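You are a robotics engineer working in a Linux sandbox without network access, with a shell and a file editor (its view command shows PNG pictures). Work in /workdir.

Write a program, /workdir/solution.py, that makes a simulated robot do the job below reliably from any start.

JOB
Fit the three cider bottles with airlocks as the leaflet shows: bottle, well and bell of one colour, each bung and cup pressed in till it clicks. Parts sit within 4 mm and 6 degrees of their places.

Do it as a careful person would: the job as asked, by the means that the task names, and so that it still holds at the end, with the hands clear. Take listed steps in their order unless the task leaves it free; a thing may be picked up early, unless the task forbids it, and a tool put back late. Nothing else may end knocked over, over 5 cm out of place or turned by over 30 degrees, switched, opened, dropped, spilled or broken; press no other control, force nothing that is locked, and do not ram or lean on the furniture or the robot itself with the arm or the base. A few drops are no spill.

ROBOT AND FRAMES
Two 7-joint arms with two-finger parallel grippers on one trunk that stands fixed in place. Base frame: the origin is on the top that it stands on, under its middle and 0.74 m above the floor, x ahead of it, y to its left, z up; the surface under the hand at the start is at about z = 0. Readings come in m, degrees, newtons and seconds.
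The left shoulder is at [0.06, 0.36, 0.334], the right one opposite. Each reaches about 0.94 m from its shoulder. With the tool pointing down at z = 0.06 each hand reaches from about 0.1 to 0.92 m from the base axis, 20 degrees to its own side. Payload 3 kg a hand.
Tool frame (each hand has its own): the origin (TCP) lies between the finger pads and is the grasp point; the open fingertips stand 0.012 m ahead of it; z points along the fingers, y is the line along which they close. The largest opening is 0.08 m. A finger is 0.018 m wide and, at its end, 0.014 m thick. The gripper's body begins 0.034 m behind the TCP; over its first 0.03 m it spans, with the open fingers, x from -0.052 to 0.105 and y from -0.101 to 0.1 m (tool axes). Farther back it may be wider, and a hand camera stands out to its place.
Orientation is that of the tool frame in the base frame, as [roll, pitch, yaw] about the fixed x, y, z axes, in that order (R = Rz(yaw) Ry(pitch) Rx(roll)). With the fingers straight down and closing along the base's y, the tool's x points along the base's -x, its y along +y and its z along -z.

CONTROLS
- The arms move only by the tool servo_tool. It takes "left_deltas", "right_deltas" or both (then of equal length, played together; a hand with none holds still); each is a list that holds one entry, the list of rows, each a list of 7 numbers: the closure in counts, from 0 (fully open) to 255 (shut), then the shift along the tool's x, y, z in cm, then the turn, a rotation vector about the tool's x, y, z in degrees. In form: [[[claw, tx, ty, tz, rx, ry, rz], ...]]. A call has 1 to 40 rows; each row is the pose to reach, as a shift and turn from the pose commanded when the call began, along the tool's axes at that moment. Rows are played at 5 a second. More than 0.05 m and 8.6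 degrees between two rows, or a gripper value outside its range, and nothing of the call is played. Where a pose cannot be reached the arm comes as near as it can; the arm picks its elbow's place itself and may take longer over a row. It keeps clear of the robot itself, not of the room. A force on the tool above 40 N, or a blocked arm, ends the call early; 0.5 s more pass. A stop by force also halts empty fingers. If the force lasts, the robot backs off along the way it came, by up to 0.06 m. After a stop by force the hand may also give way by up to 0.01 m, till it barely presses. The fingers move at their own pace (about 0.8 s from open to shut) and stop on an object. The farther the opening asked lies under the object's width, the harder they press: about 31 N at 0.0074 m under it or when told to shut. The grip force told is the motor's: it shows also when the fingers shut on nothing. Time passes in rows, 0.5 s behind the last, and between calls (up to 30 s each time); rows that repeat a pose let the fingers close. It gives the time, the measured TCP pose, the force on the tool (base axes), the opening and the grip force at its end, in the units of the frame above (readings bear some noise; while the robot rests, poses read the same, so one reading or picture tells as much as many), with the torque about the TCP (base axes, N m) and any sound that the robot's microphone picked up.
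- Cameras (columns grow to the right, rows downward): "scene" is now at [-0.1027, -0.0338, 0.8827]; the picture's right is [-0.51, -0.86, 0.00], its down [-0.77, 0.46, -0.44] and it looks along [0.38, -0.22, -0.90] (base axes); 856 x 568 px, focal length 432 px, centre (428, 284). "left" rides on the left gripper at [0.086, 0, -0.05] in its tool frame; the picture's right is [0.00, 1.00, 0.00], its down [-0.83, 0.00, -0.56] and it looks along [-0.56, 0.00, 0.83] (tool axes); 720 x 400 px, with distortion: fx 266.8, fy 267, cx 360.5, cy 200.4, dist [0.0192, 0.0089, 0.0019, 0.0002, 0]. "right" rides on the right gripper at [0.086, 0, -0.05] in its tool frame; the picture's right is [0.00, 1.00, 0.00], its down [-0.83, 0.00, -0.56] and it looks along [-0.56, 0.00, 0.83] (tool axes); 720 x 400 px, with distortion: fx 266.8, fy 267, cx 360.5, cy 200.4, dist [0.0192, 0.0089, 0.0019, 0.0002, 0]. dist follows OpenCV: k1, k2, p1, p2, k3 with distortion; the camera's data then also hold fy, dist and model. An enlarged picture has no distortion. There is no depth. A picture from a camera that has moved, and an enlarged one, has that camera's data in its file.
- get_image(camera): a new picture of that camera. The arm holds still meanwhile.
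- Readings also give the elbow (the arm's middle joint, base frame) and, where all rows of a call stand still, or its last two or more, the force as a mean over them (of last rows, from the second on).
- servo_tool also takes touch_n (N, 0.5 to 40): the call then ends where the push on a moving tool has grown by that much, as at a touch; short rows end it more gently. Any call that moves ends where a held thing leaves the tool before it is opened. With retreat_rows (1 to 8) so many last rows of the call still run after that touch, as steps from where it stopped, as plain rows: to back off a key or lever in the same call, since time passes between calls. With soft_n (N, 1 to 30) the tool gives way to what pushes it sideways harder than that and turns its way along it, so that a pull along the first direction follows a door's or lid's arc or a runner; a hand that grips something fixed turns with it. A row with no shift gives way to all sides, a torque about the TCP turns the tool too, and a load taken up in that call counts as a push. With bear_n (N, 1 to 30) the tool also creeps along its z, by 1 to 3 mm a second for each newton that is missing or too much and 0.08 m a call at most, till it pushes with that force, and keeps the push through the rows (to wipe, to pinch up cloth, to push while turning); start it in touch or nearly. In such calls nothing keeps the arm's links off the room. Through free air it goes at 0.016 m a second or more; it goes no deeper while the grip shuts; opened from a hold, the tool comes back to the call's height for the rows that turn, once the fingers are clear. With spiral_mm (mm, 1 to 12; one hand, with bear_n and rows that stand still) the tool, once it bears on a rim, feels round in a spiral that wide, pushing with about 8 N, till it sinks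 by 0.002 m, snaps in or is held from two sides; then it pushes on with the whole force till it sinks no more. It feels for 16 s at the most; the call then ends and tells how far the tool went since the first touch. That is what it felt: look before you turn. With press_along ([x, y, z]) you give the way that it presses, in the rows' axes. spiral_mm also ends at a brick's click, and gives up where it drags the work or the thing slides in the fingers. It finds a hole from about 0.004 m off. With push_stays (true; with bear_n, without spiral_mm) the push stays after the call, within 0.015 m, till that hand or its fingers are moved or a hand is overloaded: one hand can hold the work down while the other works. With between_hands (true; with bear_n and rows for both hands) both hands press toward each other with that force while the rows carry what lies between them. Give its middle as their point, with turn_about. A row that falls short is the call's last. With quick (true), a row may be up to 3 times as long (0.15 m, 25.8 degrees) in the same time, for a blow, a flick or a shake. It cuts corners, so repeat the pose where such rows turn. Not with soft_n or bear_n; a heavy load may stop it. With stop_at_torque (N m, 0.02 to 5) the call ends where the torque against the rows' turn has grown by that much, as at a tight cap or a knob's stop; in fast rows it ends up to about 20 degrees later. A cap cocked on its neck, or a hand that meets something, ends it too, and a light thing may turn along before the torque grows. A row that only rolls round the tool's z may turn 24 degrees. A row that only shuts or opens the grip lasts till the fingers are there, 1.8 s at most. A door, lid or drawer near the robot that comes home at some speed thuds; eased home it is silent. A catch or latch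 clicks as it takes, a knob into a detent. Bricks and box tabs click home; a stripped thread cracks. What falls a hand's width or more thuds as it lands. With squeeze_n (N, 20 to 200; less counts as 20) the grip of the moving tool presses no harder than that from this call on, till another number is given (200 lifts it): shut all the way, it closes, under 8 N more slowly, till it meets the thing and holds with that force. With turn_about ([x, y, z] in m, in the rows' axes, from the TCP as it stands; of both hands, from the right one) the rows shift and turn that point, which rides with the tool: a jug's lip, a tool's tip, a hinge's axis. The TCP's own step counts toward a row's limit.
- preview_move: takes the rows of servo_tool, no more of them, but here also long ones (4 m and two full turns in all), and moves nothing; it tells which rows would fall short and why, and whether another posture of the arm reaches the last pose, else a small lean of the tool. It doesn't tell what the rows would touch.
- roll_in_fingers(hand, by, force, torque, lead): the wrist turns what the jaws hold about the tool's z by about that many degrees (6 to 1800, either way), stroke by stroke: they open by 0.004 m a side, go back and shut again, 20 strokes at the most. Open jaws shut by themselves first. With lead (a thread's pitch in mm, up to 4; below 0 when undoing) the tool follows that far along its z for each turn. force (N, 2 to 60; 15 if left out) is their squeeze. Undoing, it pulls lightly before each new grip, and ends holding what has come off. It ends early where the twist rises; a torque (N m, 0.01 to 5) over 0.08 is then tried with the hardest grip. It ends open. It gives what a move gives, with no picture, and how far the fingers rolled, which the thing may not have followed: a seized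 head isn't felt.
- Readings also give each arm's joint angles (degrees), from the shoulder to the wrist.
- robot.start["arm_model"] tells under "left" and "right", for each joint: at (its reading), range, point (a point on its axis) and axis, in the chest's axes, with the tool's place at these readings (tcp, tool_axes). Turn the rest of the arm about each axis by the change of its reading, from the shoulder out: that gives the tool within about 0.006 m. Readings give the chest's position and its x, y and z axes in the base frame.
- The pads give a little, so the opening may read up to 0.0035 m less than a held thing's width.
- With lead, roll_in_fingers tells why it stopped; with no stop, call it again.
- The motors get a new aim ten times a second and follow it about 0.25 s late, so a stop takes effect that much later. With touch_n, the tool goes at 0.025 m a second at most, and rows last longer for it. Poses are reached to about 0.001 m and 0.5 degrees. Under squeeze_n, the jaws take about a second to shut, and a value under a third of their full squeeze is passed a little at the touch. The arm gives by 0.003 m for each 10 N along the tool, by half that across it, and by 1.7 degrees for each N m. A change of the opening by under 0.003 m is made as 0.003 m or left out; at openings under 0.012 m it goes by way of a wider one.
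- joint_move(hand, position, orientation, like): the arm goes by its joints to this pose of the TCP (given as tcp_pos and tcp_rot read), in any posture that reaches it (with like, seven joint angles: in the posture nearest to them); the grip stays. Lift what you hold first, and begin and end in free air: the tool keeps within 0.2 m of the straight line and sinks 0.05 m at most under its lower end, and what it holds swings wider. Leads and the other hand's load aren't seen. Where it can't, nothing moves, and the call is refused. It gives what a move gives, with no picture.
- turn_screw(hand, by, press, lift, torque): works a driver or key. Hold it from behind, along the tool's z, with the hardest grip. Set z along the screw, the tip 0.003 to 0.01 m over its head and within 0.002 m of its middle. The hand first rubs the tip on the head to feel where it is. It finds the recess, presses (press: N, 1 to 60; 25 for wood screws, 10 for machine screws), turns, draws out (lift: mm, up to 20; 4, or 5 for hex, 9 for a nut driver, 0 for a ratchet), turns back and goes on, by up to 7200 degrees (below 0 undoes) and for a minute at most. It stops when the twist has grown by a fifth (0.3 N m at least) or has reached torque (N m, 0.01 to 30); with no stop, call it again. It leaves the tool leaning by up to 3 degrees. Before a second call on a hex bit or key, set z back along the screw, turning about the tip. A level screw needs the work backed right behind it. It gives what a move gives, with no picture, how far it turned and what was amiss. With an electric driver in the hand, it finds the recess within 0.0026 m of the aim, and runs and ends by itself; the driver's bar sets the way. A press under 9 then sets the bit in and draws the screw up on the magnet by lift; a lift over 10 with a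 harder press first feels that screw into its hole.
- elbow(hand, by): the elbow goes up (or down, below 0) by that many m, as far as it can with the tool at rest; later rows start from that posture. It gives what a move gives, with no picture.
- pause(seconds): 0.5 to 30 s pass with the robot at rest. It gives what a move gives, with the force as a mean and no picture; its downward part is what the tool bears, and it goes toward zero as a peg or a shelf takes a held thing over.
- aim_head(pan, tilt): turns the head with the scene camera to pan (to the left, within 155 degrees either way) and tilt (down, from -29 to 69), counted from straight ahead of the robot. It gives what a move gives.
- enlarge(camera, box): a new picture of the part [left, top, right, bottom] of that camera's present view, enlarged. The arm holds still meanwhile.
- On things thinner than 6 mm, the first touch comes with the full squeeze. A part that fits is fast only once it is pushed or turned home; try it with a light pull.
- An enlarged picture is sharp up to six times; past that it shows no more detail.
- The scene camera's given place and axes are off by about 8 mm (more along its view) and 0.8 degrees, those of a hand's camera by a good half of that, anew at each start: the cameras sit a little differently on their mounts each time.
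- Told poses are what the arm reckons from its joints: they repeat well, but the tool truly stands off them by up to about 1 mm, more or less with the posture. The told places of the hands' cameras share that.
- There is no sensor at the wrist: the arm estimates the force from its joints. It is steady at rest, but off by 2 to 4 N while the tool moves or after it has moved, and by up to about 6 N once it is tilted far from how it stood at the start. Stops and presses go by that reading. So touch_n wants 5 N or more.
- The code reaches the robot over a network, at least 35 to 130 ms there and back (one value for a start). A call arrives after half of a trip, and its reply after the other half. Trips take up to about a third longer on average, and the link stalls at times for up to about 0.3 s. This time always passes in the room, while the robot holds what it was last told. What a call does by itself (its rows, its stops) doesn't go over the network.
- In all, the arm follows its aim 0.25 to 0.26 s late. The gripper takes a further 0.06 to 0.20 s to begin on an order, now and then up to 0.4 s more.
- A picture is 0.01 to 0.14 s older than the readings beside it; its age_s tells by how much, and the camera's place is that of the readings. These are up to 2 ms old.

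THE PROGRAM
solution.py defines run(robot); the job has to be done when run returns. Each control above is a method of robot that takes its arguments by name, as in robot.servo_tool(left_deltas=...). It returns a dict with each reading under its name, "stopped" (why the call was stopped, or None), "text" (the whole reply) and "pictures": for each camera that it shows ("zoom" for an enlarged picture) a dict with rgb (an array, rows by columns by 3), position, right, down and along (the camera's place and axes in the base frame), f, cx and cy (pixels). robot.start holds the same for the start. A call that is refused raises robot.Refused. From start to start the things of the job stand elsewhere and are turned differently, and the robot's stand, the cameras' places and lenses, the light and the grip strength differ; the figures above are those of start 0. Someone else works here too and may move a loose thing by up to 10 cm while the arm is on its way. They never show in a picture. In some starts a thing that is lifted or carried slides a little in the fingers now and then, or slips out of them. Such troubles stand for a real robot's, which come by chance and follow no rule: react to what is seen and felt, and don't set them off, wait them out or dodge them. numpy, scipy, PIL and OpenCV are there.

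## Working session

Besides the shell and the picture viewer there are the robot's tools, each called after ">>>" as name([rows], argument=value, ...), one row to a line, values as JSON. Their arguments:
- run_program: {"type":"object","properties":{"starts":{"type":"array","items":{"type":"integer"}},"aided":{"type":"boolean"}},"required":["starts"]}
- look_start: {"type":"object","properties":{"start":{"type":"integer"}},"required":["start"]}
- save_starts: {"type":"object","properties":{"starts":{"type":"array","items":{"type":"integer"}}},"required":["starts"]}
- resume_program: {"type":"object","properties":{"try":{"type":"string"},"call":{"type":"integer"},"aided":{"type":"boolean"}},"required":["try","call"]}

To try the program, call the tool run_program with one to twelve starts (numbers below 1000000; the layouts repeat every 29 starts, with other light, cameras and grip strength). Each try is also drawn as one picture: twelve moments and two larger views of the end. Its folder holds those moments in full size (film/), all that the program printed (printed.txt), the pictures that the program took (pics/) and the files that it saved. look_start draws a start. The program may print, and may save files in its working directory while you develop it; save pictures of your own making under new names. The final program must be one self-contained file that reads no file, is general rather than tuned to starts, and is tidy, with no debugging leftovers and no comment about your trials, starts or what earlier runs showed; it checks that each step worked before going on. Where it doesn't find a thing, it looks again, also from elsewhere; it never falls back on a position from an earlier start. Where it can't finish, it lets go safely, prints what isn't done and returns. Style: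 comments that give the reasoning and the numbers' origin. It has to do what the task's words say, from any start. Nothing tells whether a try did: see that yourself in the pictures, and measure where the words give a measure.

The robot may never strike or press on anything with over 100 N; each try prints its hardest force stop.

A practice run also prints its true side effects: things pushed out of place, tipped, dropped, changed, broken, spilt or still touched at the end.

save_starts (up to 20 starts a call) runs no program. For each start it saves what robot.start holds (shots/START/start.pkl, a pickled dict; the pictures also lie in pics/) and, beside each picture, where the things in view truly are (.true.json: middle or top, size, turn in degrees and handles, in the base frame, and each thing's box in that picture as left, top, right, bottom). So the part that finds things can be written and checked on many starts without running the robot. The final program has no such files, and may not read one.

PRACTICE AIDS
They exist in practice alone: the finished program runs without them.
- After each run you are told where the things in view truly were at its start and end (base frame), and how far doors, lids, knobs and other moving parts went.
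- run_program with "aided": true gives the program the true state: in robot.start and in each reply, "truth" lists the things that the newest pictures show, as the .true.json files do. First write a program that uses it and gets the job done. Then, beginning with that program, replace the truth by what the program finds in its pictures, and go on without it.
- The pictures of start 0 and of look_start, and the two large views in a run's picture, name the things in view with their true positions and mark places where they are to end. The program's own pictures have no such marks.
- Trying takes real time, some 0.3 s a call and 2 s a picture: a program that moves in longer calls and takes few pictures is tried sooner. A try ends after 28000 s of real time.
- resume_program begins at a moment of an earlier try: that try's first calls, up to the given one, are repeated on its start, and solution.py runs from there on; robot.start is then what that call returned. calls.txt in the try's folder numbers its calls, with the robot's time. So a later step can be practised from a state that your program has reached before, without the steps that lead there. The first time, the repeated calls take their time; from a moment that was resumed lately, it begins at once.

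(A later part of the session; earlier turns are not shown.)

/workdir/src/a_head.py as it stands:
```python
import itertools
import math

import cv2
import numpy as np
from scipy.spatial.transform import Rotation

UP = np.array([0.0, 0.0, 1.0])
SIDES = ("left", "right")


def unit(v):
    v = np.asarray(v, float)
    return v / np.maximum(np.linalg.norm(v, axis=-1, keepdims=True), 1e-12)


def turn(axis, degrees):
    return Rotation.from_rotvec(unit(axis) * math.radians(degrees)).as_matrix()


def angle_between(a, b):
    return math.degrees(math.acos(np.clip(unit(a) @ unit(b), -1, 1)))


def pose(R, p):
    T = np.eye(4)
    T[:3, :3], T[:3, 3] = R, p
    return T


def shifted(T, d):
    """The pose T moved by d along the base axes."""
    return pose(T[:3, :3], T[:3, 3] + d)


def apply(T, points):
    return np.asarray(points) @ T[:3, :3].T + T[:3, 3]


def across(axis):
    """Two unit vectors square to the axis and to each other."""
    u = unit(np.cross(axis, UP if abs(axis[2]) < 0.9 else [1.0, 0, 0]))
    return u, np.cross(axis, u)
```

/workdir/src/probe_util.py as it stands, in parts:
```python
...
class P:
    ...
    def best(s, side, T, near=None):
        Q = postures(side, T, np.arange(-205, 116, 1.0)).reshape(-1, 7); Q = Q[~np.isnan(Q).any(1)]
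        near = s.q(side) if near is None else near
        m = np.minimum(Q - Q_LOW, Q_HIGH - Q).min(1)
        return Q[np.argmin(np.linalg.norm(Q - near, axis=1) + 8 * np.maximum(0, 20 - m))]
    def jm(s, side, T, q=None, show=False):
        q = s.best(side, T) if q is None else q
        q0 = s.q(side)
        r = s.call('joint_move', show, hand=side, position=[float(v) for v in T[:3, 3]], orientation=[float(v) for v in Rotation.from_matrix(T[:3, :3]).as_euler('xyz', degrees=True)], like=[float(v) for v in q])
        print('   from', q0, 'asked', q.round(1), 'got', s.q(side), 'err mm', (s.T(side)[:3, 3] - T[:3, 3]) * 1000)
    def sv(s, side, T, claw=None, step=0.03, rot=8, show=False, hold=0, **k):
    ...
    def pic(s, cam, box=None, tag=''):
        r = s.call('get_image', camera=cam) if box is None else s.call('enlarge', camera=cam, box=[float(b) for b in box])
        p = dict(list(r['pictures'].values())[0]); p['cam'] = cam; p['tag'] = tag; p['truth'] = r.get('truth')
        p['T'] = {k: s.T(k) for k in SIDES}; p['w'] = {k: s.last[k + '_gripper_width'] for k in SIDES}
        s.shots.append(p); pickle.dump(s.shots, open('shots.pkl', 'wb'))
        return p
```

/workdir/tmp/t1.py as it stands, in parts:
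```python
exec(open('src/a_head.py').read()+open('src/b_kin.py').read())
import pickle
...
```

>>> run_program(starts=[1], aided=true)

```text
start 1: the program ran to its end; ended at 20 s after 17 calls; force stops 0; side effects: none; picture: runs/005_start1/film.png
truly, at the start (base frame, m): green cider bottle middle [0.253, 0.358, 0.084], turned -2.0 degrees; green airlock bell middle [0.403, -0.113, 0.028], turned 174.0 degrees; yellow cider bottle middle [0.401, 0.441, 0.084], turned -63.0 degrees; yellow airlock bell middle [0.265, -0.06, 0.044], turned 130.0 degrees; red cider bottle middle [0.138, 0.183, 0.084], turned 158.0 degrees; red airlock bell middle [0.177, -0.172, 0.028], turned 123.0 degrees; rubber bung middle [0.38, -0.429, 0.016], turned 34.0 degrees; airlock cup middle [0.407, 0.157, 0.019], turned -153.0 degrees; rubber bung middle [0.34, 0.01, 0.016], turned -51.0 degrees; airlock cup middle [0.145, -0.087, 0.019], turned 111.0 degrees; rubber bung middle [0.174, -0.336, 0.016], turned -19.0 degrees; airlock cup middle [0.163, -0.267, 0.019], turned -106.0 degrees; leaflet middle [0.602, 0.102, 0.133], turned -101.0 degrees
truly, at the end (base frame, m): green cider bottle middle [0.253, 0.358, 0.084], turned -2.0 degrees; green airlock bell middle [0.403, -0.113, 0.028], turned 174.0 degrees; yellow cider bottle middle [0.401, 0.441, 0.084], turned -63.0 degrees; yellow airlock bell middle [0.265, -0.06, 0.044], turned 130.0 degrees; red cider bottle middle [0.138, 0.183, 0.084], turned 158.0 degrees; red airlock bell middle [0.177, -0.172, 0.028], turned 123.0 degrees; rubber bung middle [0.38, -0.429, 0.016], turned 34.0 degrees; airlock cup middle [0.407, 0.157, 0.019], turned -153.0 degrees; rubber bung middle [0.34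, 0.01, 0.016], turned -51.0 degrees; airlock cup middle [0.145, -0.087, 0.019], turned 111.0 degrees; rubber bung middle [0.174, -0.336, 0.016], turned -19.0 degrees; airlock cup middle [0.163, -0.267, 0.019], turned -106.0 degrees; leaflet middle [0.602, 0.102, 0.133], turned -101.0 degrees
ked [  90.1  -75.   -60.1  159.6   46.2   18.  -194. ] got [  90.6  -76.2  -60.7  160.    43.2   17.1 -191.8] err mm [ 0.  -0.3  0.3]
> get_image real 0.8 t None stopped None ['left']
> get_image real 0.7 t None stopped None ['scene']
> servo_tool real 0.9 t 17.4 stopped None []
   q [ 20.4 -24.    8.1 148.8 109.2  69.4  52.3] p [0.3991 0.0001 0.4493] err mm [-0.9  0.1 -0.7] F [2.3, 1.0, 1.8] w 0.0799 0.0
> servo_tool real 0.7 t 18.6 stopped None []
t: 18.6
left_tcp_pos: [0.3991, 0.0003, 0.4494]
left_tcp_rot: [-158.0, -90.0, -112.1]
left_contact_force: [2.7, 0.7, 1.3]
left_ft_torque: [0.46, -0.27, -0.2]
left_gripper_width: 0.0799
left_grip_force: 0.0
left_joint angles: [20.4, -24.1, 8.1, 148.8, 109.2, 69.3, 52.3]
left_elbow: [0.0048, 0.3679, 0.656]
right_tcp_pos: [0.3996, -0.0293, 0.4493]
right_tcp_rot: [-90.1, 0.0, 0.1]
right_contact_force: [1.7, -1.3, 2.5]
right_ft_torque: [-0.52, 0.04, -0.14]
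right_gripper_width: 0.0799
right_grip_force: 0.0
right_joint angles: [110.2, -79.0, -64.4, 156.5, 38.2, 1.0, -190.4]
right_elbow: [0.2338, -0.619, 0.4291]
right joints allow a turn about the tool's z of: [340.0, -100.0]
chest position: [0.0003, -0.0002, 0.3337]
chest axes: [[1.0, 0.0, 0.0], [0.0, 1.0, 0.0], [0.0, 0.0, 1.0]]
head pan, tilt: [5.6, 64.8]
   q [ 110.2  -79.   -64.4  156.5   38.2    1.  -190.4] p [ 0.3996 -0.0293  0.4493] err mm [-0.4  0.7 -0.7] F [1.7, -1.3, 2.5] w 0.0799 0.0
> servo_tool real 0.7 t 20.0 stopped None []
t: 20.0
left_tcp_pos: [0.3991, 0.0002, 0.4493]
left_tcp_rot: [-156.9, -90.0, -113.2]
left_contact_force: [2.5, 0.8, 1.1]
left_ft_torque: [0.46, -0.26, -0.17]
left_gripper_width: 0.0799
left_grip_force: 0.1
left_joint angles: [20.4, -24.1, 8.1, 148.8, 109.2, 69.3, 52.3]
left_elbow: [0.0048, 0.3679, 0.656]
right_tcp_pos: [0.4002, -0.0105, 0.4502]
right_tcp_rot: [-90.1, 0.0, 0.0]
right_contact_force: [1.8, 0.3, 0.6]
right_ft_torque: [-0.35, 0.05, -0.18]
right_gripper_width: 0.0799
right_grip_force: 0.1
right_joint angles: [115.0, -79.2, -65.1, 154.9, 37.6, -2.4, -190.7]
right_elbow: [0.256, -0.6042, 0.4269]
right joints allow a turn about the tool's z of: [340.0, -110.0]
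chest position: [0.0003, -0.0002, 0.3337]
chest axes: [[1.0, 0.0, 0.0], [0.0, 1.0, 0.0], [0.0, 0.0, 1.0]]
head pan, tilt: [5.6, 64.8]
   q [ 115.   -79.2  -65.1  154.9   37.6   -2.4 -190.7] p [ 0.4002 -0.0105  0.4502] err mm [ 0.2 -0.5  0.2] F [1.8, 0.3, 0.6] w 0.0799 0.1
> get_image real 0.7 t None stopped None ['left']
> get_image real 0.7 t None stopped None ['scene']
```

```bash
cd /workdir; ls runs/005_start1 runs/005_start1/pics; grep -v -E "^(left_|right_|chest|head|t:)" runs/005_start1/printed.txt | cut -c1-400 | head -50; python3 -c "
import cv2,numpy as np,glob
f=sorted(glob.glob('runs/005_start1/pics/0*.png'))[3:]
print(f)
ims=[cv2.resize(cv2.imread(x),(720,400)) if 'scene' in x else cv2.imread(x) for x in f]
print([i.shape for i in ims])
cv2.imwrite('tmp/m.jpg',np.vstack([np.hstack(ims[i*2:i*2+2]) for i in range(4)]),[1,90])
"
```

```text
runs/005_start1:
calls.txt
film
film.png
pics
printed.txt
shots.pkl
solution.py

runs/005_start1/pics:
000_left.json
000_left.png
000_right.json
000_right.png
000_scene.json
000_scene.png
006_left.json
006_left.png
007_zoom.json
007_zoom.png
009_left.json
009_left.png
010_zoom.json
010_zoom.png
013_left.json
013_left.png
014_scene.json
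014_scene.png
018_left.json
018_left.png
019_scene.json
019_scene.png
[{'name': 'green cider bottle', 'centre': [0.253, 0.358, 0.084], 'size': [0.058, 0.058, 0.168], 'yaw': -2.0, 'tilt': 0, 'foot_top_z': [0.0, 0.168]}, {'name': 'green airlock bell', 'centre': [0.403, -0.113, 0.028], 'size': [0.041, 0.041, 0.056], 'yaw': 174.0, 'tilt': 0, 'foot_top_z': [0.0, 0.056]}, {'name': 'yellow cider bottle', 'centre': [0.401, 0.441, 0.084], 'size': [0.058, 0.058, 0.168], 'yaw'
> servo_tool real 1.1 t 2.2 stopped None []
left joints allow a turn about the tool's z of: [240.0, -160.0]
   q [ 18.  -21.2   1.9 124.2   0.7  77.   19.5] p [0.4762 0.2068 0.4458] err mm [-0.3  0.3 -0.2] F [1.9, -0.5, -0.1] w 0.0799 0.0
> servo_tool real 1.1 t 4.4 stopped None []
   q [ -0.1 -14.1   0.1 117.5   0.   76.6   0. ] p [ 0.5437 -0.3602  0.4452] err mm [-0.5 -0.3 -0.3] F [-0.2, 0.3, 0.1] w 0.0799 0.0
> joint_move real 1.4 t 7.2 stopped None []
   from [ 18.  -21.    1.9 124.    0.7  77.1  19.5] asked [  8.6 -32.2  -6.7 156.   88.6  85.6  56. ] got [  9.5 -32.   -7.6 155.9  88.2  85.4  56. ] err mm [ 0.1 -0.1 -0.7]
> joint_move real 1.1 t 8.7 stopped None []
   from [ -0.1 -14.    0.1 117.4   0.   76.7   0. ] asked [ 12.4 -28.2  17.6 143.    9.1  64.4  24. ] got [ 12.2 -28.2  17.8 143.    9.   64.3  24.1] err mm [ 0.   0.1 -0.3]
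> get_image real 1.2 t None stopped None ['left']
> enlarge real 0.8 t None stopped None ['zoom']
> joint_move real 1.5 t 11.6 stopped None []
   from [ 12.2 -28.2  17.8 143.    9.   64.3  24.1] asked [ 27.3 -26.9   4.  143.2   2.   63.7 -60. ] got [ 28.7 -26.8   2.8 143.1   1.4  63.8 -59.7] err mm [-0.3 -0.1 -0.5]
> get_image real 0.7 t None stopped None ['left']
> enlarge real 0.5 t None stopped None ['zoom']
> joint_move real 2.2 t 15.7 stopped None []
   from [ 28.7 -26.8   2.8 143.1   1.4  63.8 -59.7] asked [  90.1  -75.   -60.1  159.6   46.2   18.  -194. ] got [  90.6  -76.2  -60.7  160.    43.2   17.1 -191.8] err mm [ 0.  -0.3  0.3]
> get_image real 0.8 t None stopped None ['left']
> get_image real 0.7 t None stopped None ['scene']
> servo_tool real 0.9 t 17.4 stopped None []
   q [ 20.4 -24.    8.1 148.8 109.2  69.4  52.3] p [0.3991 0.0001 0.4493] err mm [-0.9  0.1 -0.7] F [2.3, 1.0, 1.8] w 0.0799 0.0
> servo_tool real 0.7 t 18.6 stopped None []
right joints allow a turn about the tool's z of: [340.0, -100.0]
   q [ 110.2  -79.   -64.4  156.5   38.2    1.  -190.4] p [ 0.3996 -0.0293  0.4493] err mm [-0.4  0.7 -0.7] F [1.7, -1.3, 2.5] w 0.0799 0.0
> servo_tool real 0.7 t 20.0 stopped None []
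right joints allow a turn about the tool's z of: [340.0, -110.0]
   q [ 115.   -79.2  -65.1  154.9   37.6   -2.4 -190.7] p [ 0.4002 -0.0105  0.4502] err mm [ 0.2 -0.5  0.2] F [1.8, 0.3, 0.6] w 0.0799 0.1
> get_image real 0.7 t None stopped None ['left']
> get_image real 0.7 t None stopped None ['scene']
['runs/005_start1/pics/006_left.png', 'runs/005_start1/pics/007_zoom.png', 'runs/005_start1/pics/009_left.png', 'runs/005_start1/pics/010_zoom.png', 'runs/005_start1/pics/013_left.png', 'runs/005_start1/pics/014_scene.png', 'runs/005_start1/pics/018_left.png', 'runs/005_start1/pics/019_scene.png']
[(400, 720, 3), (399, 720, 3), (400, 720, 3), (399, 720, 3), (400, 720, 3), (400, 720, 3), (400, 720, 3), (400, 720, 3)]Traceback (most recent call last):
  File "<string>", line 7, in <module>
    cv2.imwrite('tmp/m.jpg',np.vstack([np.hstack(ims[i*2:i*2+2]) for i in range(4)]),[1,90])
                                       ~~~~~~~~~^^^^^^^^^^^^^^^^
    return _nx.concatenate(arrs, 1, dtype=dtype, casting=casting)
           ~~~~~~~~~~~~~~~^^^^^^^^^^^^^^^^^^^^^^^^^^^^^^^^^^^^^^^
ValueError: all the input array dimensions except for the concatenation axis must match exactly, but along dimension 0, the array at index 0 has size 400 and the array at index 1 has size 399
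```

View /workdir/tmp/m.jpg

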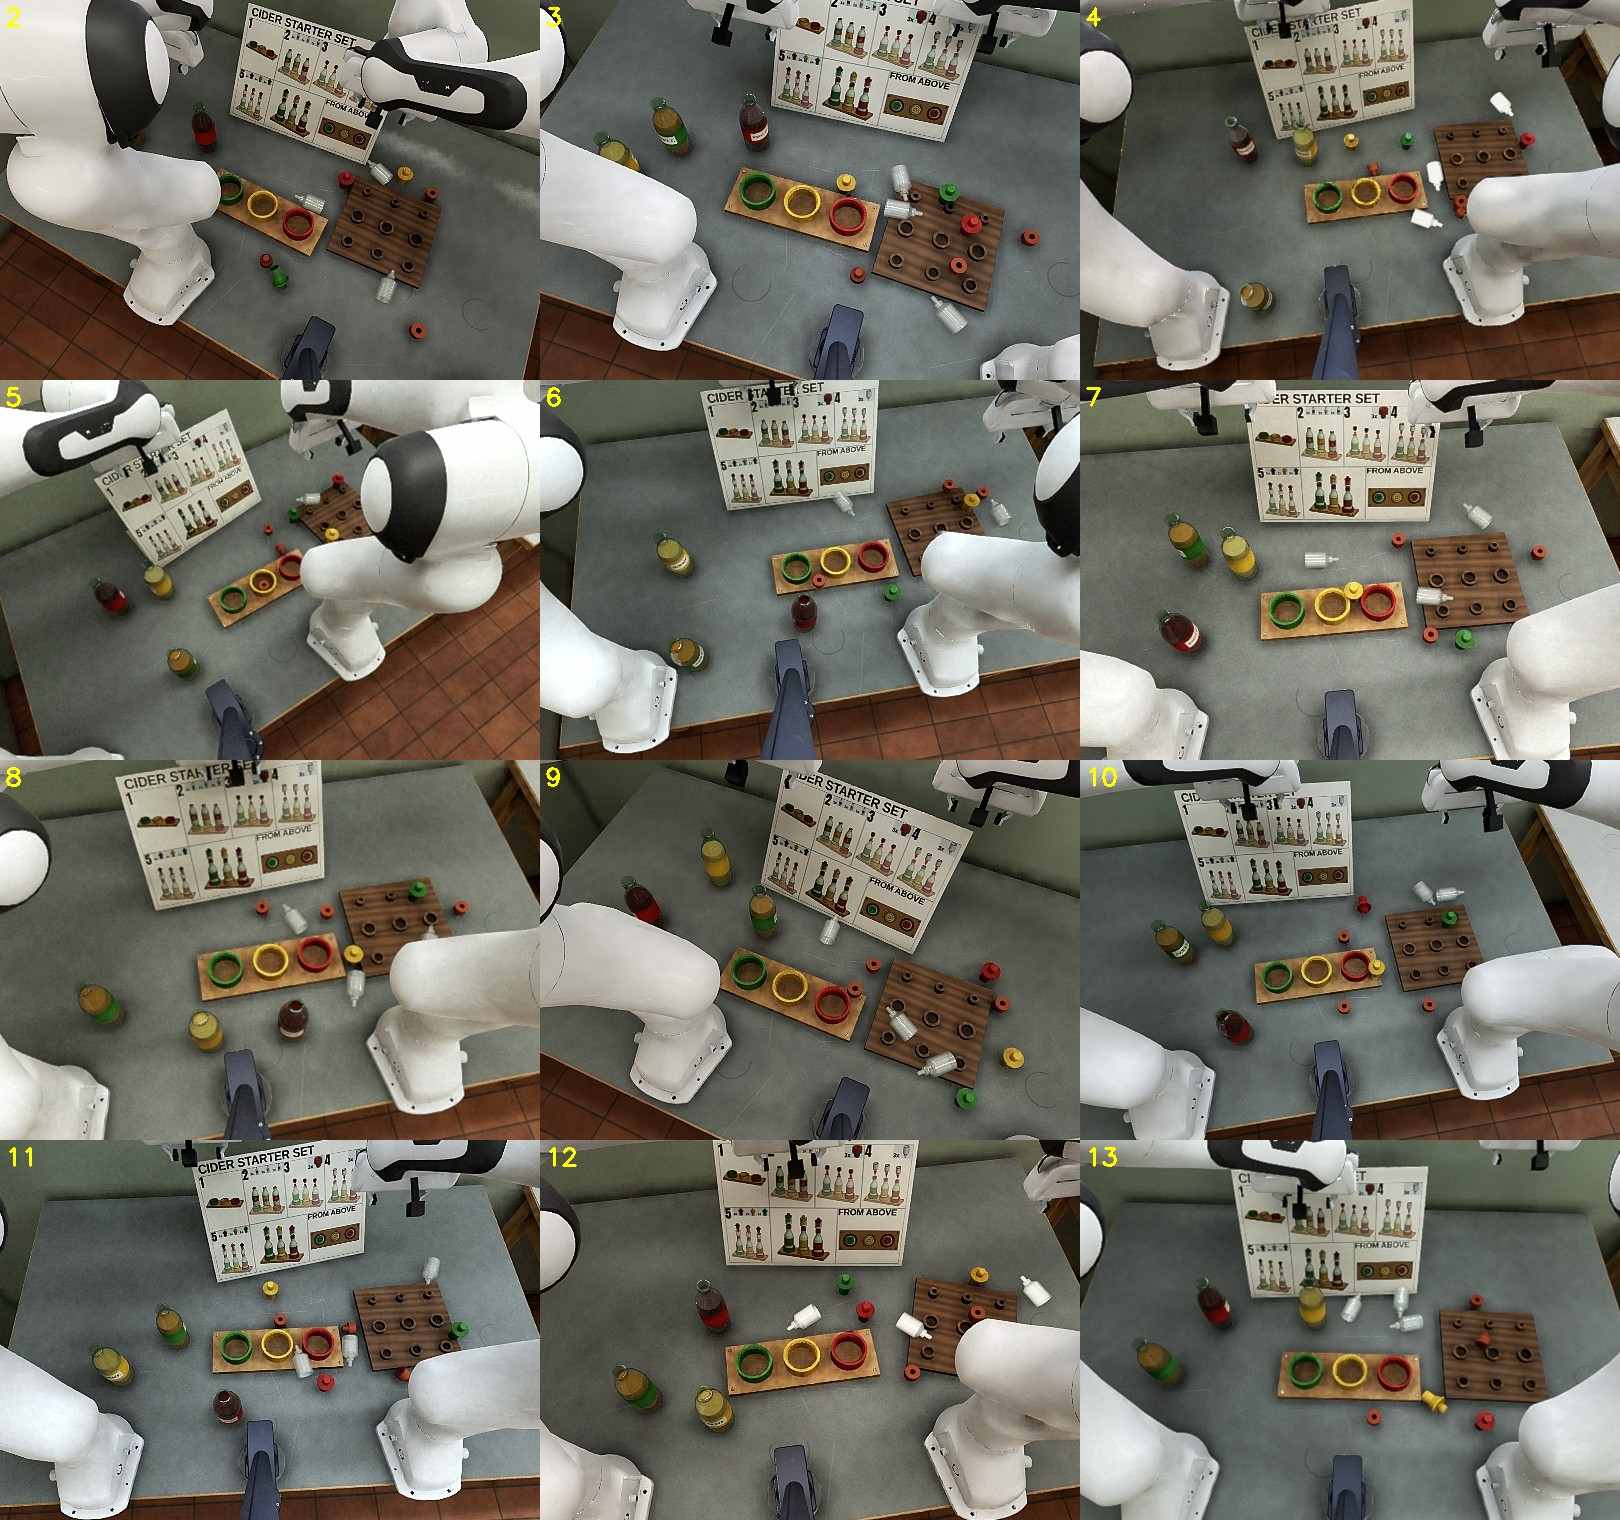

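```bash
cd /workdir && cat > tmp/mont.py <<'E'
import cv2,numpy as np,sys,os
def mont(ims,cols=2,w=720,h=400,out='/workdir/tmp/m.jpg',labels=None):
    if os.path.exists(out): os.remove(out)
    T=[]
    for k,im in enumerate(ims):
        s=min(w/im.shape[1],h/im.shape[0]); r=cv2.resize(im,(int(im.shape[1]*s),int(im.shape[0]*s)),interpolation=cv2.INTER_AREA if s<1 else cv2.INTER_CUBIC)
        t=np.zeros((h,w,3),np.uint8); t[:r.shape[0],:r.shape[1]]=r[:h,:w]
        if labels: cv2.putText(t,str(labels[k]),(4,16),0,0.5,(0,0,0),3); cv2.putText(t,str(labels[k]),(4,16),0,0.5,(0,255,255),1)
        T.append(t)
    while len(T)%cols: T.append(np.zeros((h,w,3),np.uint8))
    cv2.imwrite(out,np.vstack([np.hstack(T[i:i+cols]) for i in range(0,len(T),cols)]),[1,90])
if __name__=='__main__':
    cols,w,h=map(int,sys.argv[1:4]); f=sys.argv[4:]
    mont([cv2.imread(x) for x in f],cols,w,h,labels=[os.path.basename(x)[:-4] for x in f])
E
python3 tmp/mont.py 2 720 400 $(ls runs/005_start1/pics/*.png | tail -n +4)
```

```text
(no output)
```

View /workdir/tmp/m.jpg

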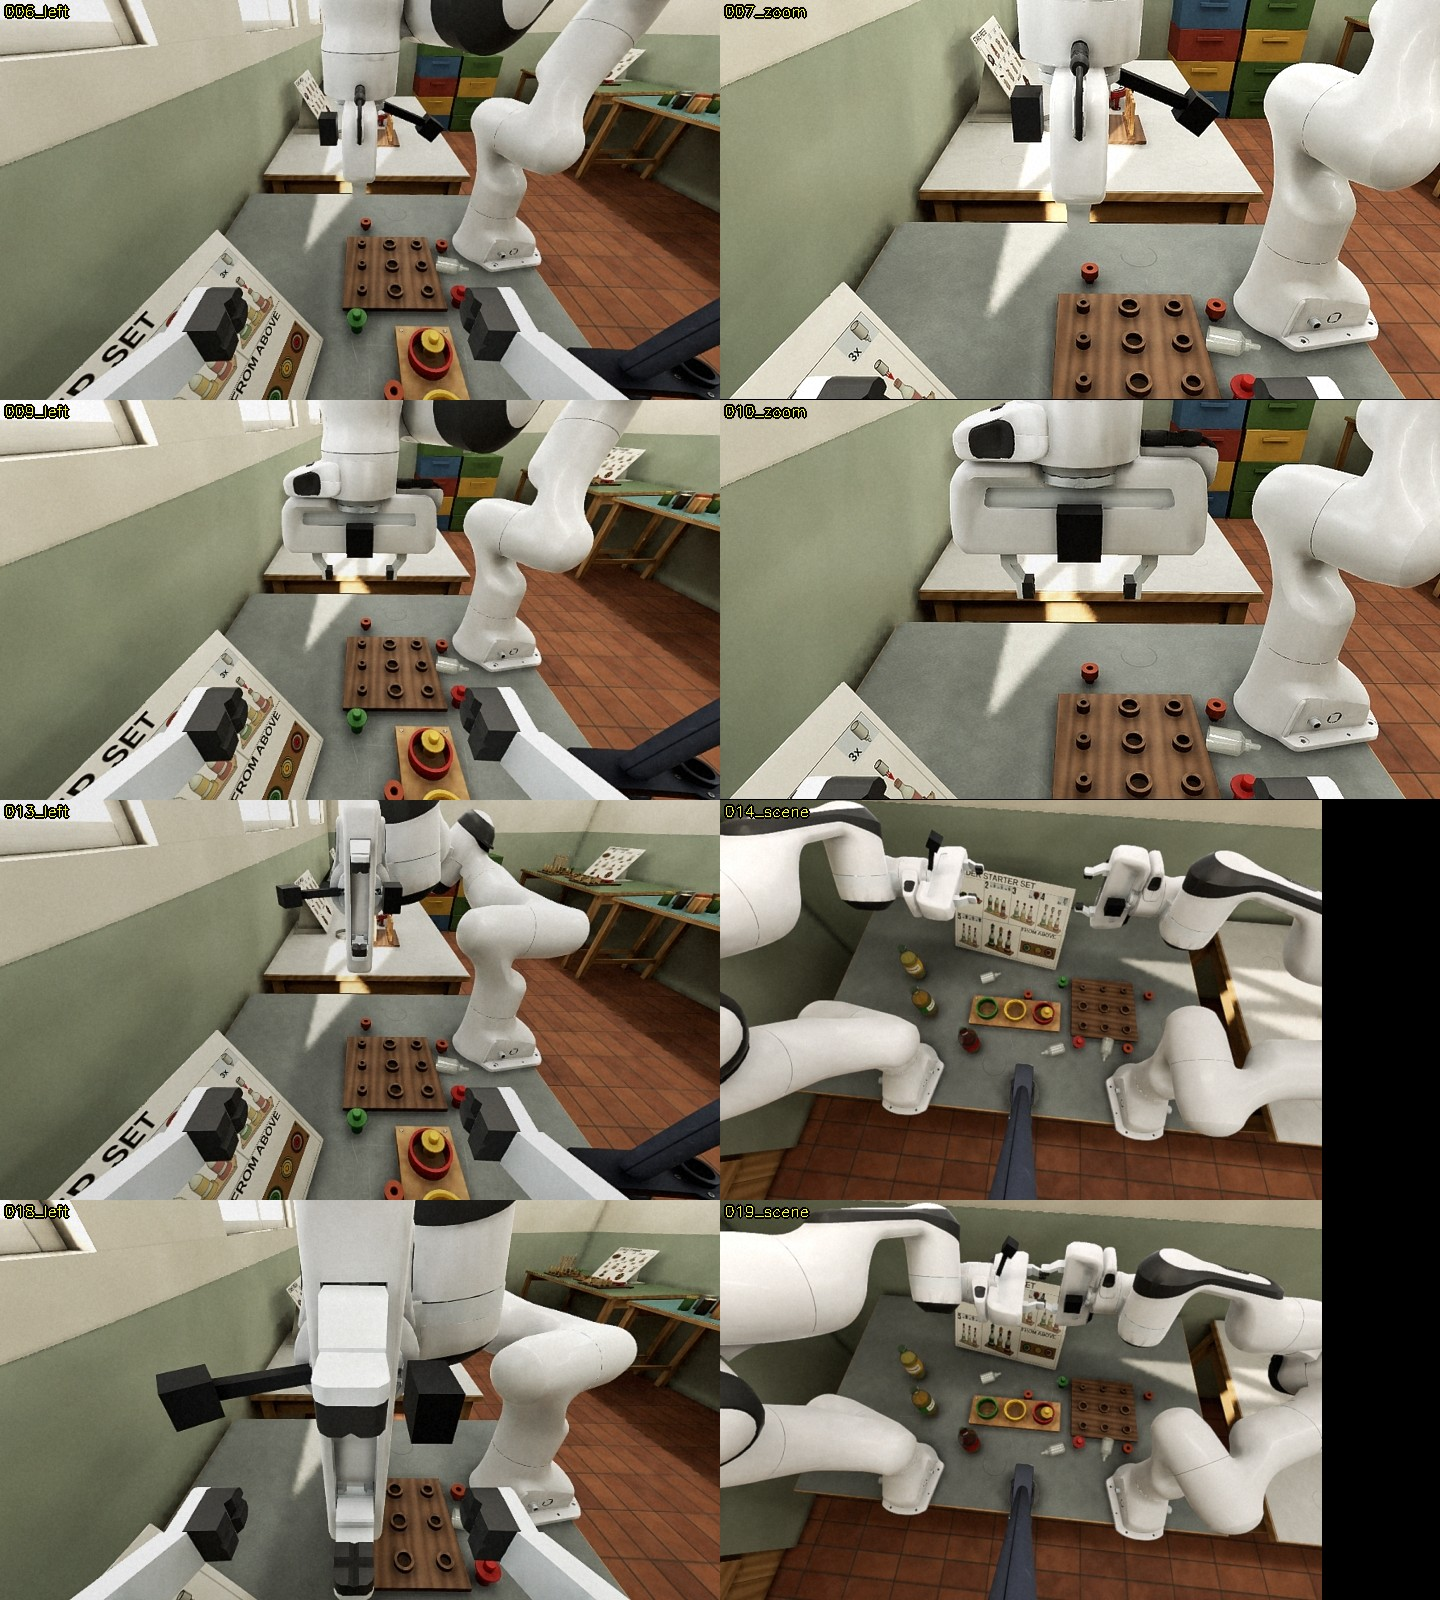

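```bash
cd /workdir && cat > tmp/t2.py <<'E'
exec(open('src/a_head.py').read()+open('src/b_kin.py').read())
import pickle,sys
sys.path.insert(0,'tmp'); from mont import mont
S=pickle.load(open('runs/005_start1/shots.pkl','rb'))
def proj(p,X):
    d=X-p['position']; z=d@p['along']; return np.stack([p['cx']+p['f']*(d@p['right'])/z,p['cy']+p['f']*(d@p['down'])/z],-1)
out=[]
for p,ax in ((S[1],0),(S[3],1)):
    print({k:v for k,v in p.items() if k not in('rgb','T','truth')})
    T=p['T']['right']
    # rectify onto the tool's plane
    u=np.arange(-0.13,0.13,0.0003); v=np.arange(-0.17,0.03,0.0003)
    U,V=np.meshgrid(u,v); X=np.zeros(U.shape+(3,)); X[...,ax]=U; X[...,2]=V
    m=proj(p,apply(T,X)).astype(np.float32)-0.5
    im=cv2.remap(p['rgb'][:,:,::-1].copy(),m[...,0],m[...,1],cv2.INTER_CUBIC)
    for a in range(-12,13,2):
        x=int((a/100+0.13)/0.0003); cv2.line(im,(x,0),(x,im.shape[0]),(255,0,0) if a else (0,0,255),1); cv2.putText(im,str(a),(x+2,12),0,0.4,(255,0,255),1)
    for a in range(-16,3,2):
        y=int((a/100+0.17)/0.0003); cv2.line(im,(0,y),(im.shape[1],y),(255,0,0) if a else (0,0,255),1); cv2.putText(im,str(a),(2,y-2),0,0.4,(255,0,255),1)
    out.append(im)
mont(out,2,867,667)
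E
python3 tmp/t2.py
```

```text
{'position': array([0.4001, 0.2003, 0.5352]), 'right': array([-1.0e+00, -3.6e-03, -1.0e-04]), 'down': array([-0.002 ,  0.5628, -0.8266]), 'along': array([ 0.003 , -0.8266, -0.5628]), 'f': 444.9, 'cx': 360.9, 'cy': 233.2, 'age_s': 0.034, 'cam': 'left', 'tag': '', 'w': {'left': 0.0799, 'right': 0.0799}}
{'position': array([0.4002, 0.2003, 0.5352]), 'right': array([-1.0e+00, -3.7e-03, -1.0e-04]), 'down': array([-0.002 ,  0.5628, -0.8266]), 'along': array([ 0.0031, -0.8266, -0.5628]), 'f': 444.9, 'cx': 360.9, 'cy': 233.2, 'age_s': 0.041, 'cam': 'left', 'tag': '', 'w': {'left': 0.0799, 'right': 0.0799}}
```

View /workdir/tmp/m.jpg

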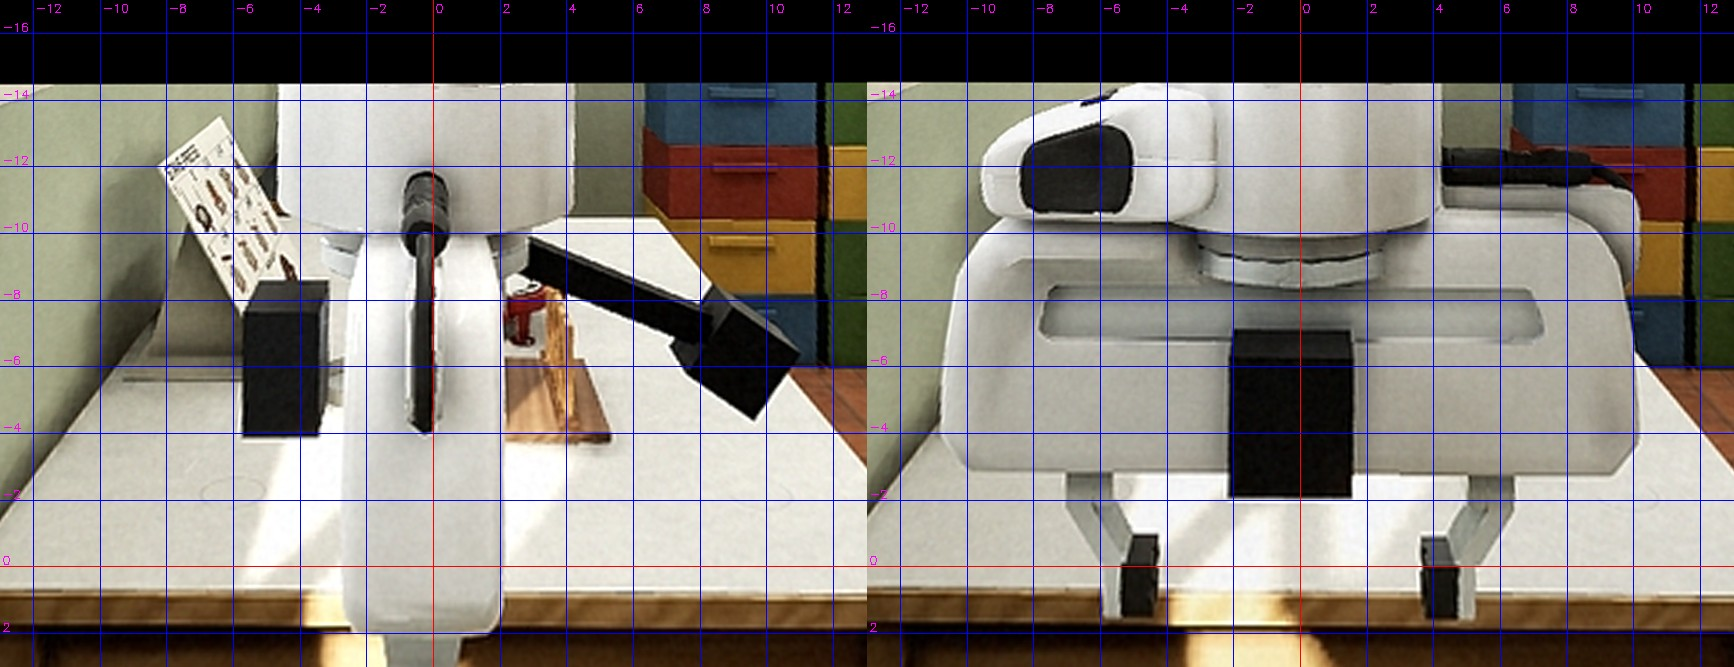

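```bash
cd /workdir && cat >> src/probe_util.py <<'E'
def proj(p, X):
    d = np.asarray(X) - p['position']; z = d @ p['along']
    return np.stack([p['cx'] + p['f'] * (d @ p['right']) / z, p['cy'] + p['f'] * (d @ p['down']) / z], -1)
def cam_pose(at, along, down):
    along = unit(along); down = unit(np.asarray(down, float) - along * (np.asarray(down, float) @ along))
    Rc = np.stack([np.cross(down, along), down, along], 1)
    Rt = np.stack([[0, 1, 0], unit([-0.828, 0, -0.561]), unit([-0.561, 0, 0.828])], 1)
    R = Rc @ Rt.T
    return pose(R, np.asarray(at) - R @ [0.086, 0, -0.05])
def down(p, yaw=0):
    return pose(turn(UP, yaw) @ np.diag([-1.0, 1, -1]), p)
E
cat > src/p2.py <<'E'
def run(robot):
    p = P(robot)
    p.sv('left', shifted(p.T('left'), [-0.15, 0.15, 0.15]))
    p.sv('right', shifted(p.T('right'), [-0.25, 0.0, 0.15]))
    p.jm('left', cam_pose([0.35, 0.15, 0.38], [0, -1, 0], [0, 0, -1]))
    def show(name, g, z, box):
        p.jm('right', shifted(g, [0, 0, 0.3 - g[2, 3]]))
        p.sv('right', shifted(g, [0, 0, 0.05]), claw=60)
        p.pic('right', tag=name + ' pre'); p.pic('right', [260, 100, 460, 300], tag=name + ' pre zoom')
        p.sv('right', g, step=0.015)
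        p.sv('right', g, claw=255, show=(name == 'bung'))
        p.sv('right', shifted(g, [0, 0, 0.3 - g[2, 3]]))
        p.pic('right', tag=name + ' held')
        p.jm('right', down([0.35, -0.1, z], 0))
        p.pic('left', box, tag=name)
        p.jm('right', shifted(g, [0, 0, 0.3 - g[2, 3]]))
        p.sv('right', shifted(g, [0, 0, 0.02]))
        p.sv('right', shifted(g, [0, 0, 0.001]), step=0.005)
        p.sv('right', g, claw=60)
        p.sv('right', shifted(g, [0, 0, 0.3 - g[2, 3]]))
    show('bung', down([0.38, -0.429, 0.03]), 0.39, [300, 167, 420, 233])
    show('bell', down([0.403, -0.113, 0.056]), 0.405, [290, 160, 430, 240])
    # the cup's axis from the scene picture
    p.pic('scene')
    p.jm('right', down([0.42, -0.15, 0.4], 0))
    p.sv('left', shifted(p.T('left'), [0, 0.15, 0.1]))
    p.jm('left', down([0.42, 0.3, 0.4], 0))
    p.jm('right', cam_pose([0.3, -0.1, 0.22], [0.1, 0.46, -0.15], [0, 0, -1]))
    for X, r in (([0.253, 0.358, 0.084], 0.1), ([0.253, 0.358, 0.15], 0.03), ([0.138, 0.183, 0.084], 0.1), ([0.138, 0.183, 0.15], 0.035), ([0.27, 0.14, 0.03], 0.05)):
        w = p.pic('right'); c = proj(w, X); h = r * w['f'] / ((np.array(X) - w['position']) @ w['along'])
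        p.pic('right', [c[0] - h, c[1] - h, c[0] + h, c[1] + h], tag='bottle')
    p.sv('right', shifted(p.T('right'), [0, 0, 0.15]))
    p.jm('right', cam_pose([0.30, -0.087, 0.25], [-0.155, 0, -0.23], [1, 0, 0]))
    w = p.pic('right'); c = proj(w, [0.145, -0.087, 0.019])
    p.pic('right', [c[0] - 60, c[1] - 45, c[0] + 60, c[1] + 45], tag='cup')
E
cat src/a_head.py src/b_kin.py src/probe_util.py src/p2.py > solution.py
```

```text
(no output)
```

>>> run_program(starts=[1], aided=true)

```text
start 1: the program crashed; ended at 5 s after 3 calls; force stops 0; side effects: none; picture: runs/006_start1/film.png
truly, at the start (base frame, m): green cider bottle middle [0.253, 0.358, 0.084], turned -2.0 degrees; green airlock bell middle [0.403, -0.113, 0.028], turned 174.0 degrees; yellow cider bottle middle [0.401, 0.441, 0.084], turned -63.0 degrees; yellow airlock bell middle [0.265, -0.06, 0.044], turned 130.0 degrees; red cider bottle middle [0.138, 0.183, 0.084], turned 158.0 degrees; red airlock bell middle [0.177, -0.172, 0.028], turned 123.0 degrees; rubber bung middle [0.38, -0.429, 0.016], turned 34.0 degrees; airlock cup middle [0.407, 0.157, 0.019], turned -153.0 degrees; rubber bung middle [0.34, 0.01, 0.016], turned -51.0 degrees; airlock cup middle [0.145, -0.087, 0.019], turned 111.0 degrees; rubber bung middle [0.174, -0.336, 0.016], turned -19.0 degrees; airlock cup middle [0.163, -0.267, 0.019], turned -106.0 degrees; leaflet middle [0.602, 0.102, 0.133], turned -101.0 degrees
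truly, at the end (base frame, m): green cider bottle middle [0.253, 0.358, 0.084], turned -2.0 degrees; green airlock bell middle [0.403, -0.113, 0.028], turned 174.0 degrees; yellow cider bottle middle [0.401, 0.441, 0.084], turned -63.0 degrees; yellow airlock bell middle [0.265, -0.06, 0.044], turned 130.0 degrees; red cider bottle middle [0.138, 0.183, 0.084], turned 158.0 degrees; red airlock bell middle [0.177, -0.172, 0.028], turned 123.0 degrees; rubber bung middle [0.38, -0.429, 0.016], turned 34.0 degrees; airlock cup middle [0.407, 0.157, 0.019], turned -153.0 degrees; rubber bung middle [0.34, 0.01, 0.016], turned -51.0 degrees; airlock cup middle [0.145, -0.087, 0.019], turned 111.0 degrees; rubber bung middle [0.174, -0.336, 0.016], turned -19.0 degrees; airlock cup middle [0.163, -0.267, 0.019], turned -106.0 degrees; leaflet middle [0.602, 0.102, 0.133], turned -101.0 degrees
> servo_tool real 1.5 t 2.4 stopped None []
   q [ 15.2 -23.9  -1.1 126.5  -0.4  77.3  14.1] p [0.4762 0.2572 0.4462] err mm [-0.3  0.7  0.2] F [3.2, -0.7, -1.0] w 0.0799 0.0
> servo_tool real 1.7 t 5.1 stopped None []
   q [ -0.1 -31.9   0.  133.1   0.   78.8   0. ] p [ 0.4438 -0.3602  0.4457] err mm [-0.4 -0.3  0.2] F [0.3, -2.0, -2.0] w 0.0799 0.0
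Traceback (most recent call last):
  File "solution.py", line 170, in run
    p.jm('left', cam_pose([0.35, 0.15, 0.38], [0, -1, 0], [0, 0, -1]))
    ~~~~^^^^^^^^^^^^^^^^^^^^^^^^^^^^^^^^^^^^^^^^^^^^^^^^^^^^^^^^^^^^^^
  File "solution.py", line 137, in jm
    r = s.call('joint_move', show, hand=side, position=[float(v) for v in T[:3, 3]], orientation=[float(v) for v in Rotation.from_matrix(T[:3, :3]).as_euler('xyz', degrees=True)], like=[float(v) for v in q])
  File "solution.py", line 121, in call
    t = time.time(); r = getattr(s.r, name)(**k)
                         ~~~~~~~~~~~~~~~~~~^^^^^
Refused: it found no way there; nothing moved
```

```bash
cd /workdir && sed -i 's/cam_pose(\[0.35, 0.15, 0.38\], \[0, -1, 0\], \[0, 0, -1\])/cam_pose([0.35, 0.15, 0.38], [0, -1, 0], [0, 0, 1])/; s/\[0.1, 0.46, -0.15\], \[0, 0, -1\]/[0.1, 0.46, -0.15], [0, 0, 1]/; s/cam_pose(\[0.3, -0.1, 0.22\]/cam_pose([0.3, -0.1, 0.2]/' src/p2.py && cat > tmp/t3.py <<'E'
exec(open('src/a_head.py').read()+open('src/b_kin.py').read()+open('src/probe_util.py').read())
p=P.__new__(P)
for side,T,q in (('left',cam_pose([0.35, 0.15, 0.38], [0, -1, 0], [0, 0, -1]),[15,-24,0,126,0,77,14]),('left',cam_pose([0.35, 0.15, 0.38], [0, -1, 0], [0, 0, 1]),[15,-24,0,126,0,77,14]),('right',cam_pose([0.3, -0.1, 0.2], [0.1, 0.46, -0.15], [0, 0, 1]),[15,-24,0,126,0,77,14]),('right',cam_pose([0.30, -0.087, 0.25], [-0.155, 0, -0.23], [1, 0, 0]),[15,-24,0,126,0,77,14])):
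    print(T[:3,3],T[:3,2],p.best(side,T,np.array(q)))
E
python3 tmp/t3.py; cat src/a_head.py src/b_kin.py src/probe_util.py src/p2.py > solution.py
```

```text
[0.35   0.0604 0.3368] [ 0.     -0.8279  0.5609] [ -0.201    4.3266  16.8351 161.6869 114.2127 117.9721  15.    ]
[0.35   0.0604 0.4232] [ 0.     -0.8279 -0.5609] [ 17.9727 -41.2551  11.6995 153.9597  71.3738  58.407  -98.    ]
[ 0.3209 -0.0037  0.2139] [ 0.1314  0.6044 -0.7858] [-56.8314  30.854   88.2991 153.889  -94.7997   0.9946  41.    ]
[ 0.2857 -0.087   0.1516] [-0.9278  0.     -0.3731] [ 20.4295  22.2227  12.4709 128.1985  27.3791  92.1474  19.    ]
```

```bash
cd /workdir && python3 - <<'E'
s=open('src/p2.py').read()
i=s.index("    # the cup's axis")
s=s[:i]+'''    p.jm('right', down([0.3, -0.15, 0.3], 0))
    p.sv('right', down([0.17, -0.1, 0.15], 0))
    w = p.pic('right'); c = proj(w, [0.145, -0.087, 0.019])
    p.pic('right', [c[0] - 80, c[1] - 45, c[0] + 80, c[1] + 45], tag='cup')
    p.sv('right', down([0.3, -0.15, 0.35], 0))
    p.jm('left', down([0.401, 0.441, 0.35], 0))
    p.jm('right', cam_pose([0.35, -0.15, 0.38], [0, 1, 0], [0, 0, 1]))
    g = down([0.401, 0.441, 0.157], 0)
    p.sv('left', shifted(g, [0, 0, 0.06]))
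    p.pic('left', tag='bottle pre')
    p.sv('left', g, step=0.015)
    p.sv('left', g, claw=255)
    p.sv('left', shifted(g, [0, 0, 0.3]), step=0.02)
    p.pic('left', tag='bottle held')
    p.sv('left', down([0.35, 0.15, 0.455], 0), step=0.02, hold=3)
    p.pic('right', [200, 110, 520, 290], tag='bottle')
    p.pic('right', [300, 235, 420, 301], tag='bottle neck')
    p.pic('right', [300, 110, 420, 176], tag='bottle foot')
'''
open('src/p2.py','w').write(s)
E
cat src/a_head.py src/b_kin.py src/probe_util.py src/p2.py > solution.py
```

```text
(no output)
```

>>> run_program(starts=[1], aided=true)

```text
start 1: the program ran to its end; ended at 72 s after 50 calls; force stops 0; side effects: cider bottle yellow is still touched; picture: runs/007_start1/film.png
truly, at the start (base frame, m): green cider bottle middle [0.253, 0.358, 0.084], turned -2.0 degrees; green airlock bell middle [0.403, -0.113, 0.028], turned 174.0 degrees; yellow cider bottle middle [0.401, 0.441, 0.084], turned -63.0 degrees; yellow airlock bell middle [0.265, -0.06, 0.044], turned 130.0 degrees; red cider bottle middle [0.138, 0.183, 0.084], turned 158.0 degrees; red airlock bell middle [0.177, -0.172, 0.028], turned 123.0 degrees; rubber bung middle [0.38, -0.429, 0.016], turned 34.0 degrees; airlock cup middle [0.407, 0.157, 0.019], turned -153.0 degrees; rubber bung middle [0.34, 0.01, 0.016], turned -51.0 degrees; airlock cup middle [0.145, -0.087, 0.019], turned 111.0 degrees; rubber bung middle [0.174, -0.336, 0.016], turned -19.0 degrees; airlock cup middle [0.163, -0.267, 0.019], turned -106.0 degrees; leaflet middle [0.602, 0.102, 0.133], turned -101.0 degrees
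truly, at the end (base frame, m): green cider bottle middle [0.253, 0.358, 0.084], turned -2.0 degrees; green airlock bell middle [0.403, -0.113, 0.028], turned 174.0 degrees; yellow cider bottle middle [0.35, 0.15, 0.383], turned -63.0 degrees; yellow airlock bell middle [0.265, -0.06, 0.044], turned 130.0 degrees; red cider bottle middle [0.138, 0.183, 0.084], turned 158.0 degrees; red airlock bell middle [0.177, -0.172, 0.028], turned 123.0 degrees; rubber bung middle [0.38, -0.428, 0.016], turned 26.0 degrees; airlock cup middle [0.407, 0.157, 0.019], turned -153.0 degrees; rubber bung middle [0.34, 0.01, 0.016], turned -51.0 degrees; airlock cup middle [0.145, -0.087, 0.019], turned 111.0 degrees; rubber bung middle [0.174, -0.336, 0.016], turned -19.0 degrees; airlock cup middle [0.163, -0.267, 0.019], turned -106.0 degrees; leaflet middle [0.602, 0.102, 0.133], turned -101.0 degrees
 [ 0.4025 -0.1134  0.0558] err mm [-0.5 -0.4 -0.2] F [-0.3, -1.2, -0.2] w 0.0614 0.1
> servo_tool real 1.8 t 47.5 stopped None []
   q [ 28.1 -19.7   7.4 144.4   2.9  55.1  33.5] p [ 0.4032 -0.1131  0.3007] err mm [ 0.2 -0.1  0.7] F [-0.7, -0.8, -1.0] w 0.0614 0.1
> joint_move real 0.9 t 48.9 stopped None []
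   from [ 28.1 -19.7   7.4 144.4   2.9  55.1  33.5] asked [ 31.2 -41.1   9.8 160.5   7.4  60.4  35. ] got [ 30.8 -41.2  10.4 160.5   7.9  60.5  34.8] err mm [-0.4  0.6  0.1]
> servo_tool real 1.4 t 51.0 stopped None []
   q [ 25.8 -36.7  56.7 173.7  50.   40.5  34.1] p [ 0.1705 -0.1015  0.1492] err mm [ 0.5 -1.5 -0.8] F [2.3, -0.4, 0.3] w 0.0614 0.1
> get_image real 1.2 t None stopped None ['right']
> enlarge real 0.9 t None stopped None ['zoom']
> servo_tool real 1.8 t 53.5 stopped None []
   q [  8.4 -48.9  28.  153.6  21.5  73.   20.8] p [ 0.3008 -0.1502  0.3505] err mm [ 0.8 -0.2  0.5] F [-0.8, -1.1, -2.5] w 0.0614 0.0
> joint_move real 1.9 t 56.0 stopped None []
   from [ 19.3 -41.1  10.7 154.   70.8  57.6 -97.6] asked [-40.7 -40.2  24.2 149.9  16.5  68.5 -28. ] got [-39.7 -39.6  23.2 149.8  15.8  68.4 -27.1] err mm [ 0.2  0.1 -0.3]
> joint_move real 2.9 t 59.5 stopped None []
   from [  8.5 -49.   28.1 153.7  21.6  73.   20.9] asked [ 18.  -41.3  11.7 154.   71.4  58.4 -98. ] got [ 19.7 -41.1  10.5 154.   70.5  57.3 -97.5] err mm [ 0.4    -0.1323  0.1486]
> servo_tool real 1.2 t 61.1 stopped None []
   q [-39.7 -26.9  29.  161.9  18.6  43.8 -27. ] p [0.4006 0.4415 0.217 ] err mm [-0.4  0.5  0. ] F [0.1, -0.2, -0.8] w 0.0799 0.2
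> get_image real 1.1 t None stopped None ['left']
> servo_tool real 1.0 t 62.8 stopped None []
   q [-41.1 -15.7  31.5 164.6  16.8  29.7 -25.6] p [0.4014 0.4413 0.1573] err mm [0.4 0.3 0.3] F [0.5, 0.6, 1.4] w 0.0799 0.1
> servo_tool real 1.2 t 64.1 stopped None []
   q [-41.4 -15.7  32.  164.5  16.1  29.9 -24.3] p [0.401  0.4411 0.1571] err mm [0.  0.1 0.1] F [2.9, 1.2, 0.9] w 0.0285 29.8
> servo_tool real 5.0 t 67.7 stopped None []
   q [-40.4 -41.1  19.8 135.4  12.6  84.1 -26.4] p [0.3999 0.4403 0.4571] err mm [-1.1 -0.7  0.1] F [1.7, 0.3, -7.4] w 0.0285 30.4
> get_image real 1.2 t None stopped None ['left']
> servo_tool real 5.6 t 71.9 stopped None []
   q [-28.1 -55.7  41.2 132.4  33.2  94.6   1. ] p [0.35   0.1507 0.4557] err mm [0.  0.7 0.7] F [1.4, 0.1, -3.9] w 0.0285 29.6
> enlarge real 0.8 t None stopped None ['zoom']
> enlarge real 0.9 t None stopped None ['zoom']
> enlarge real 0.9 t None stopped None ['zoom']
```

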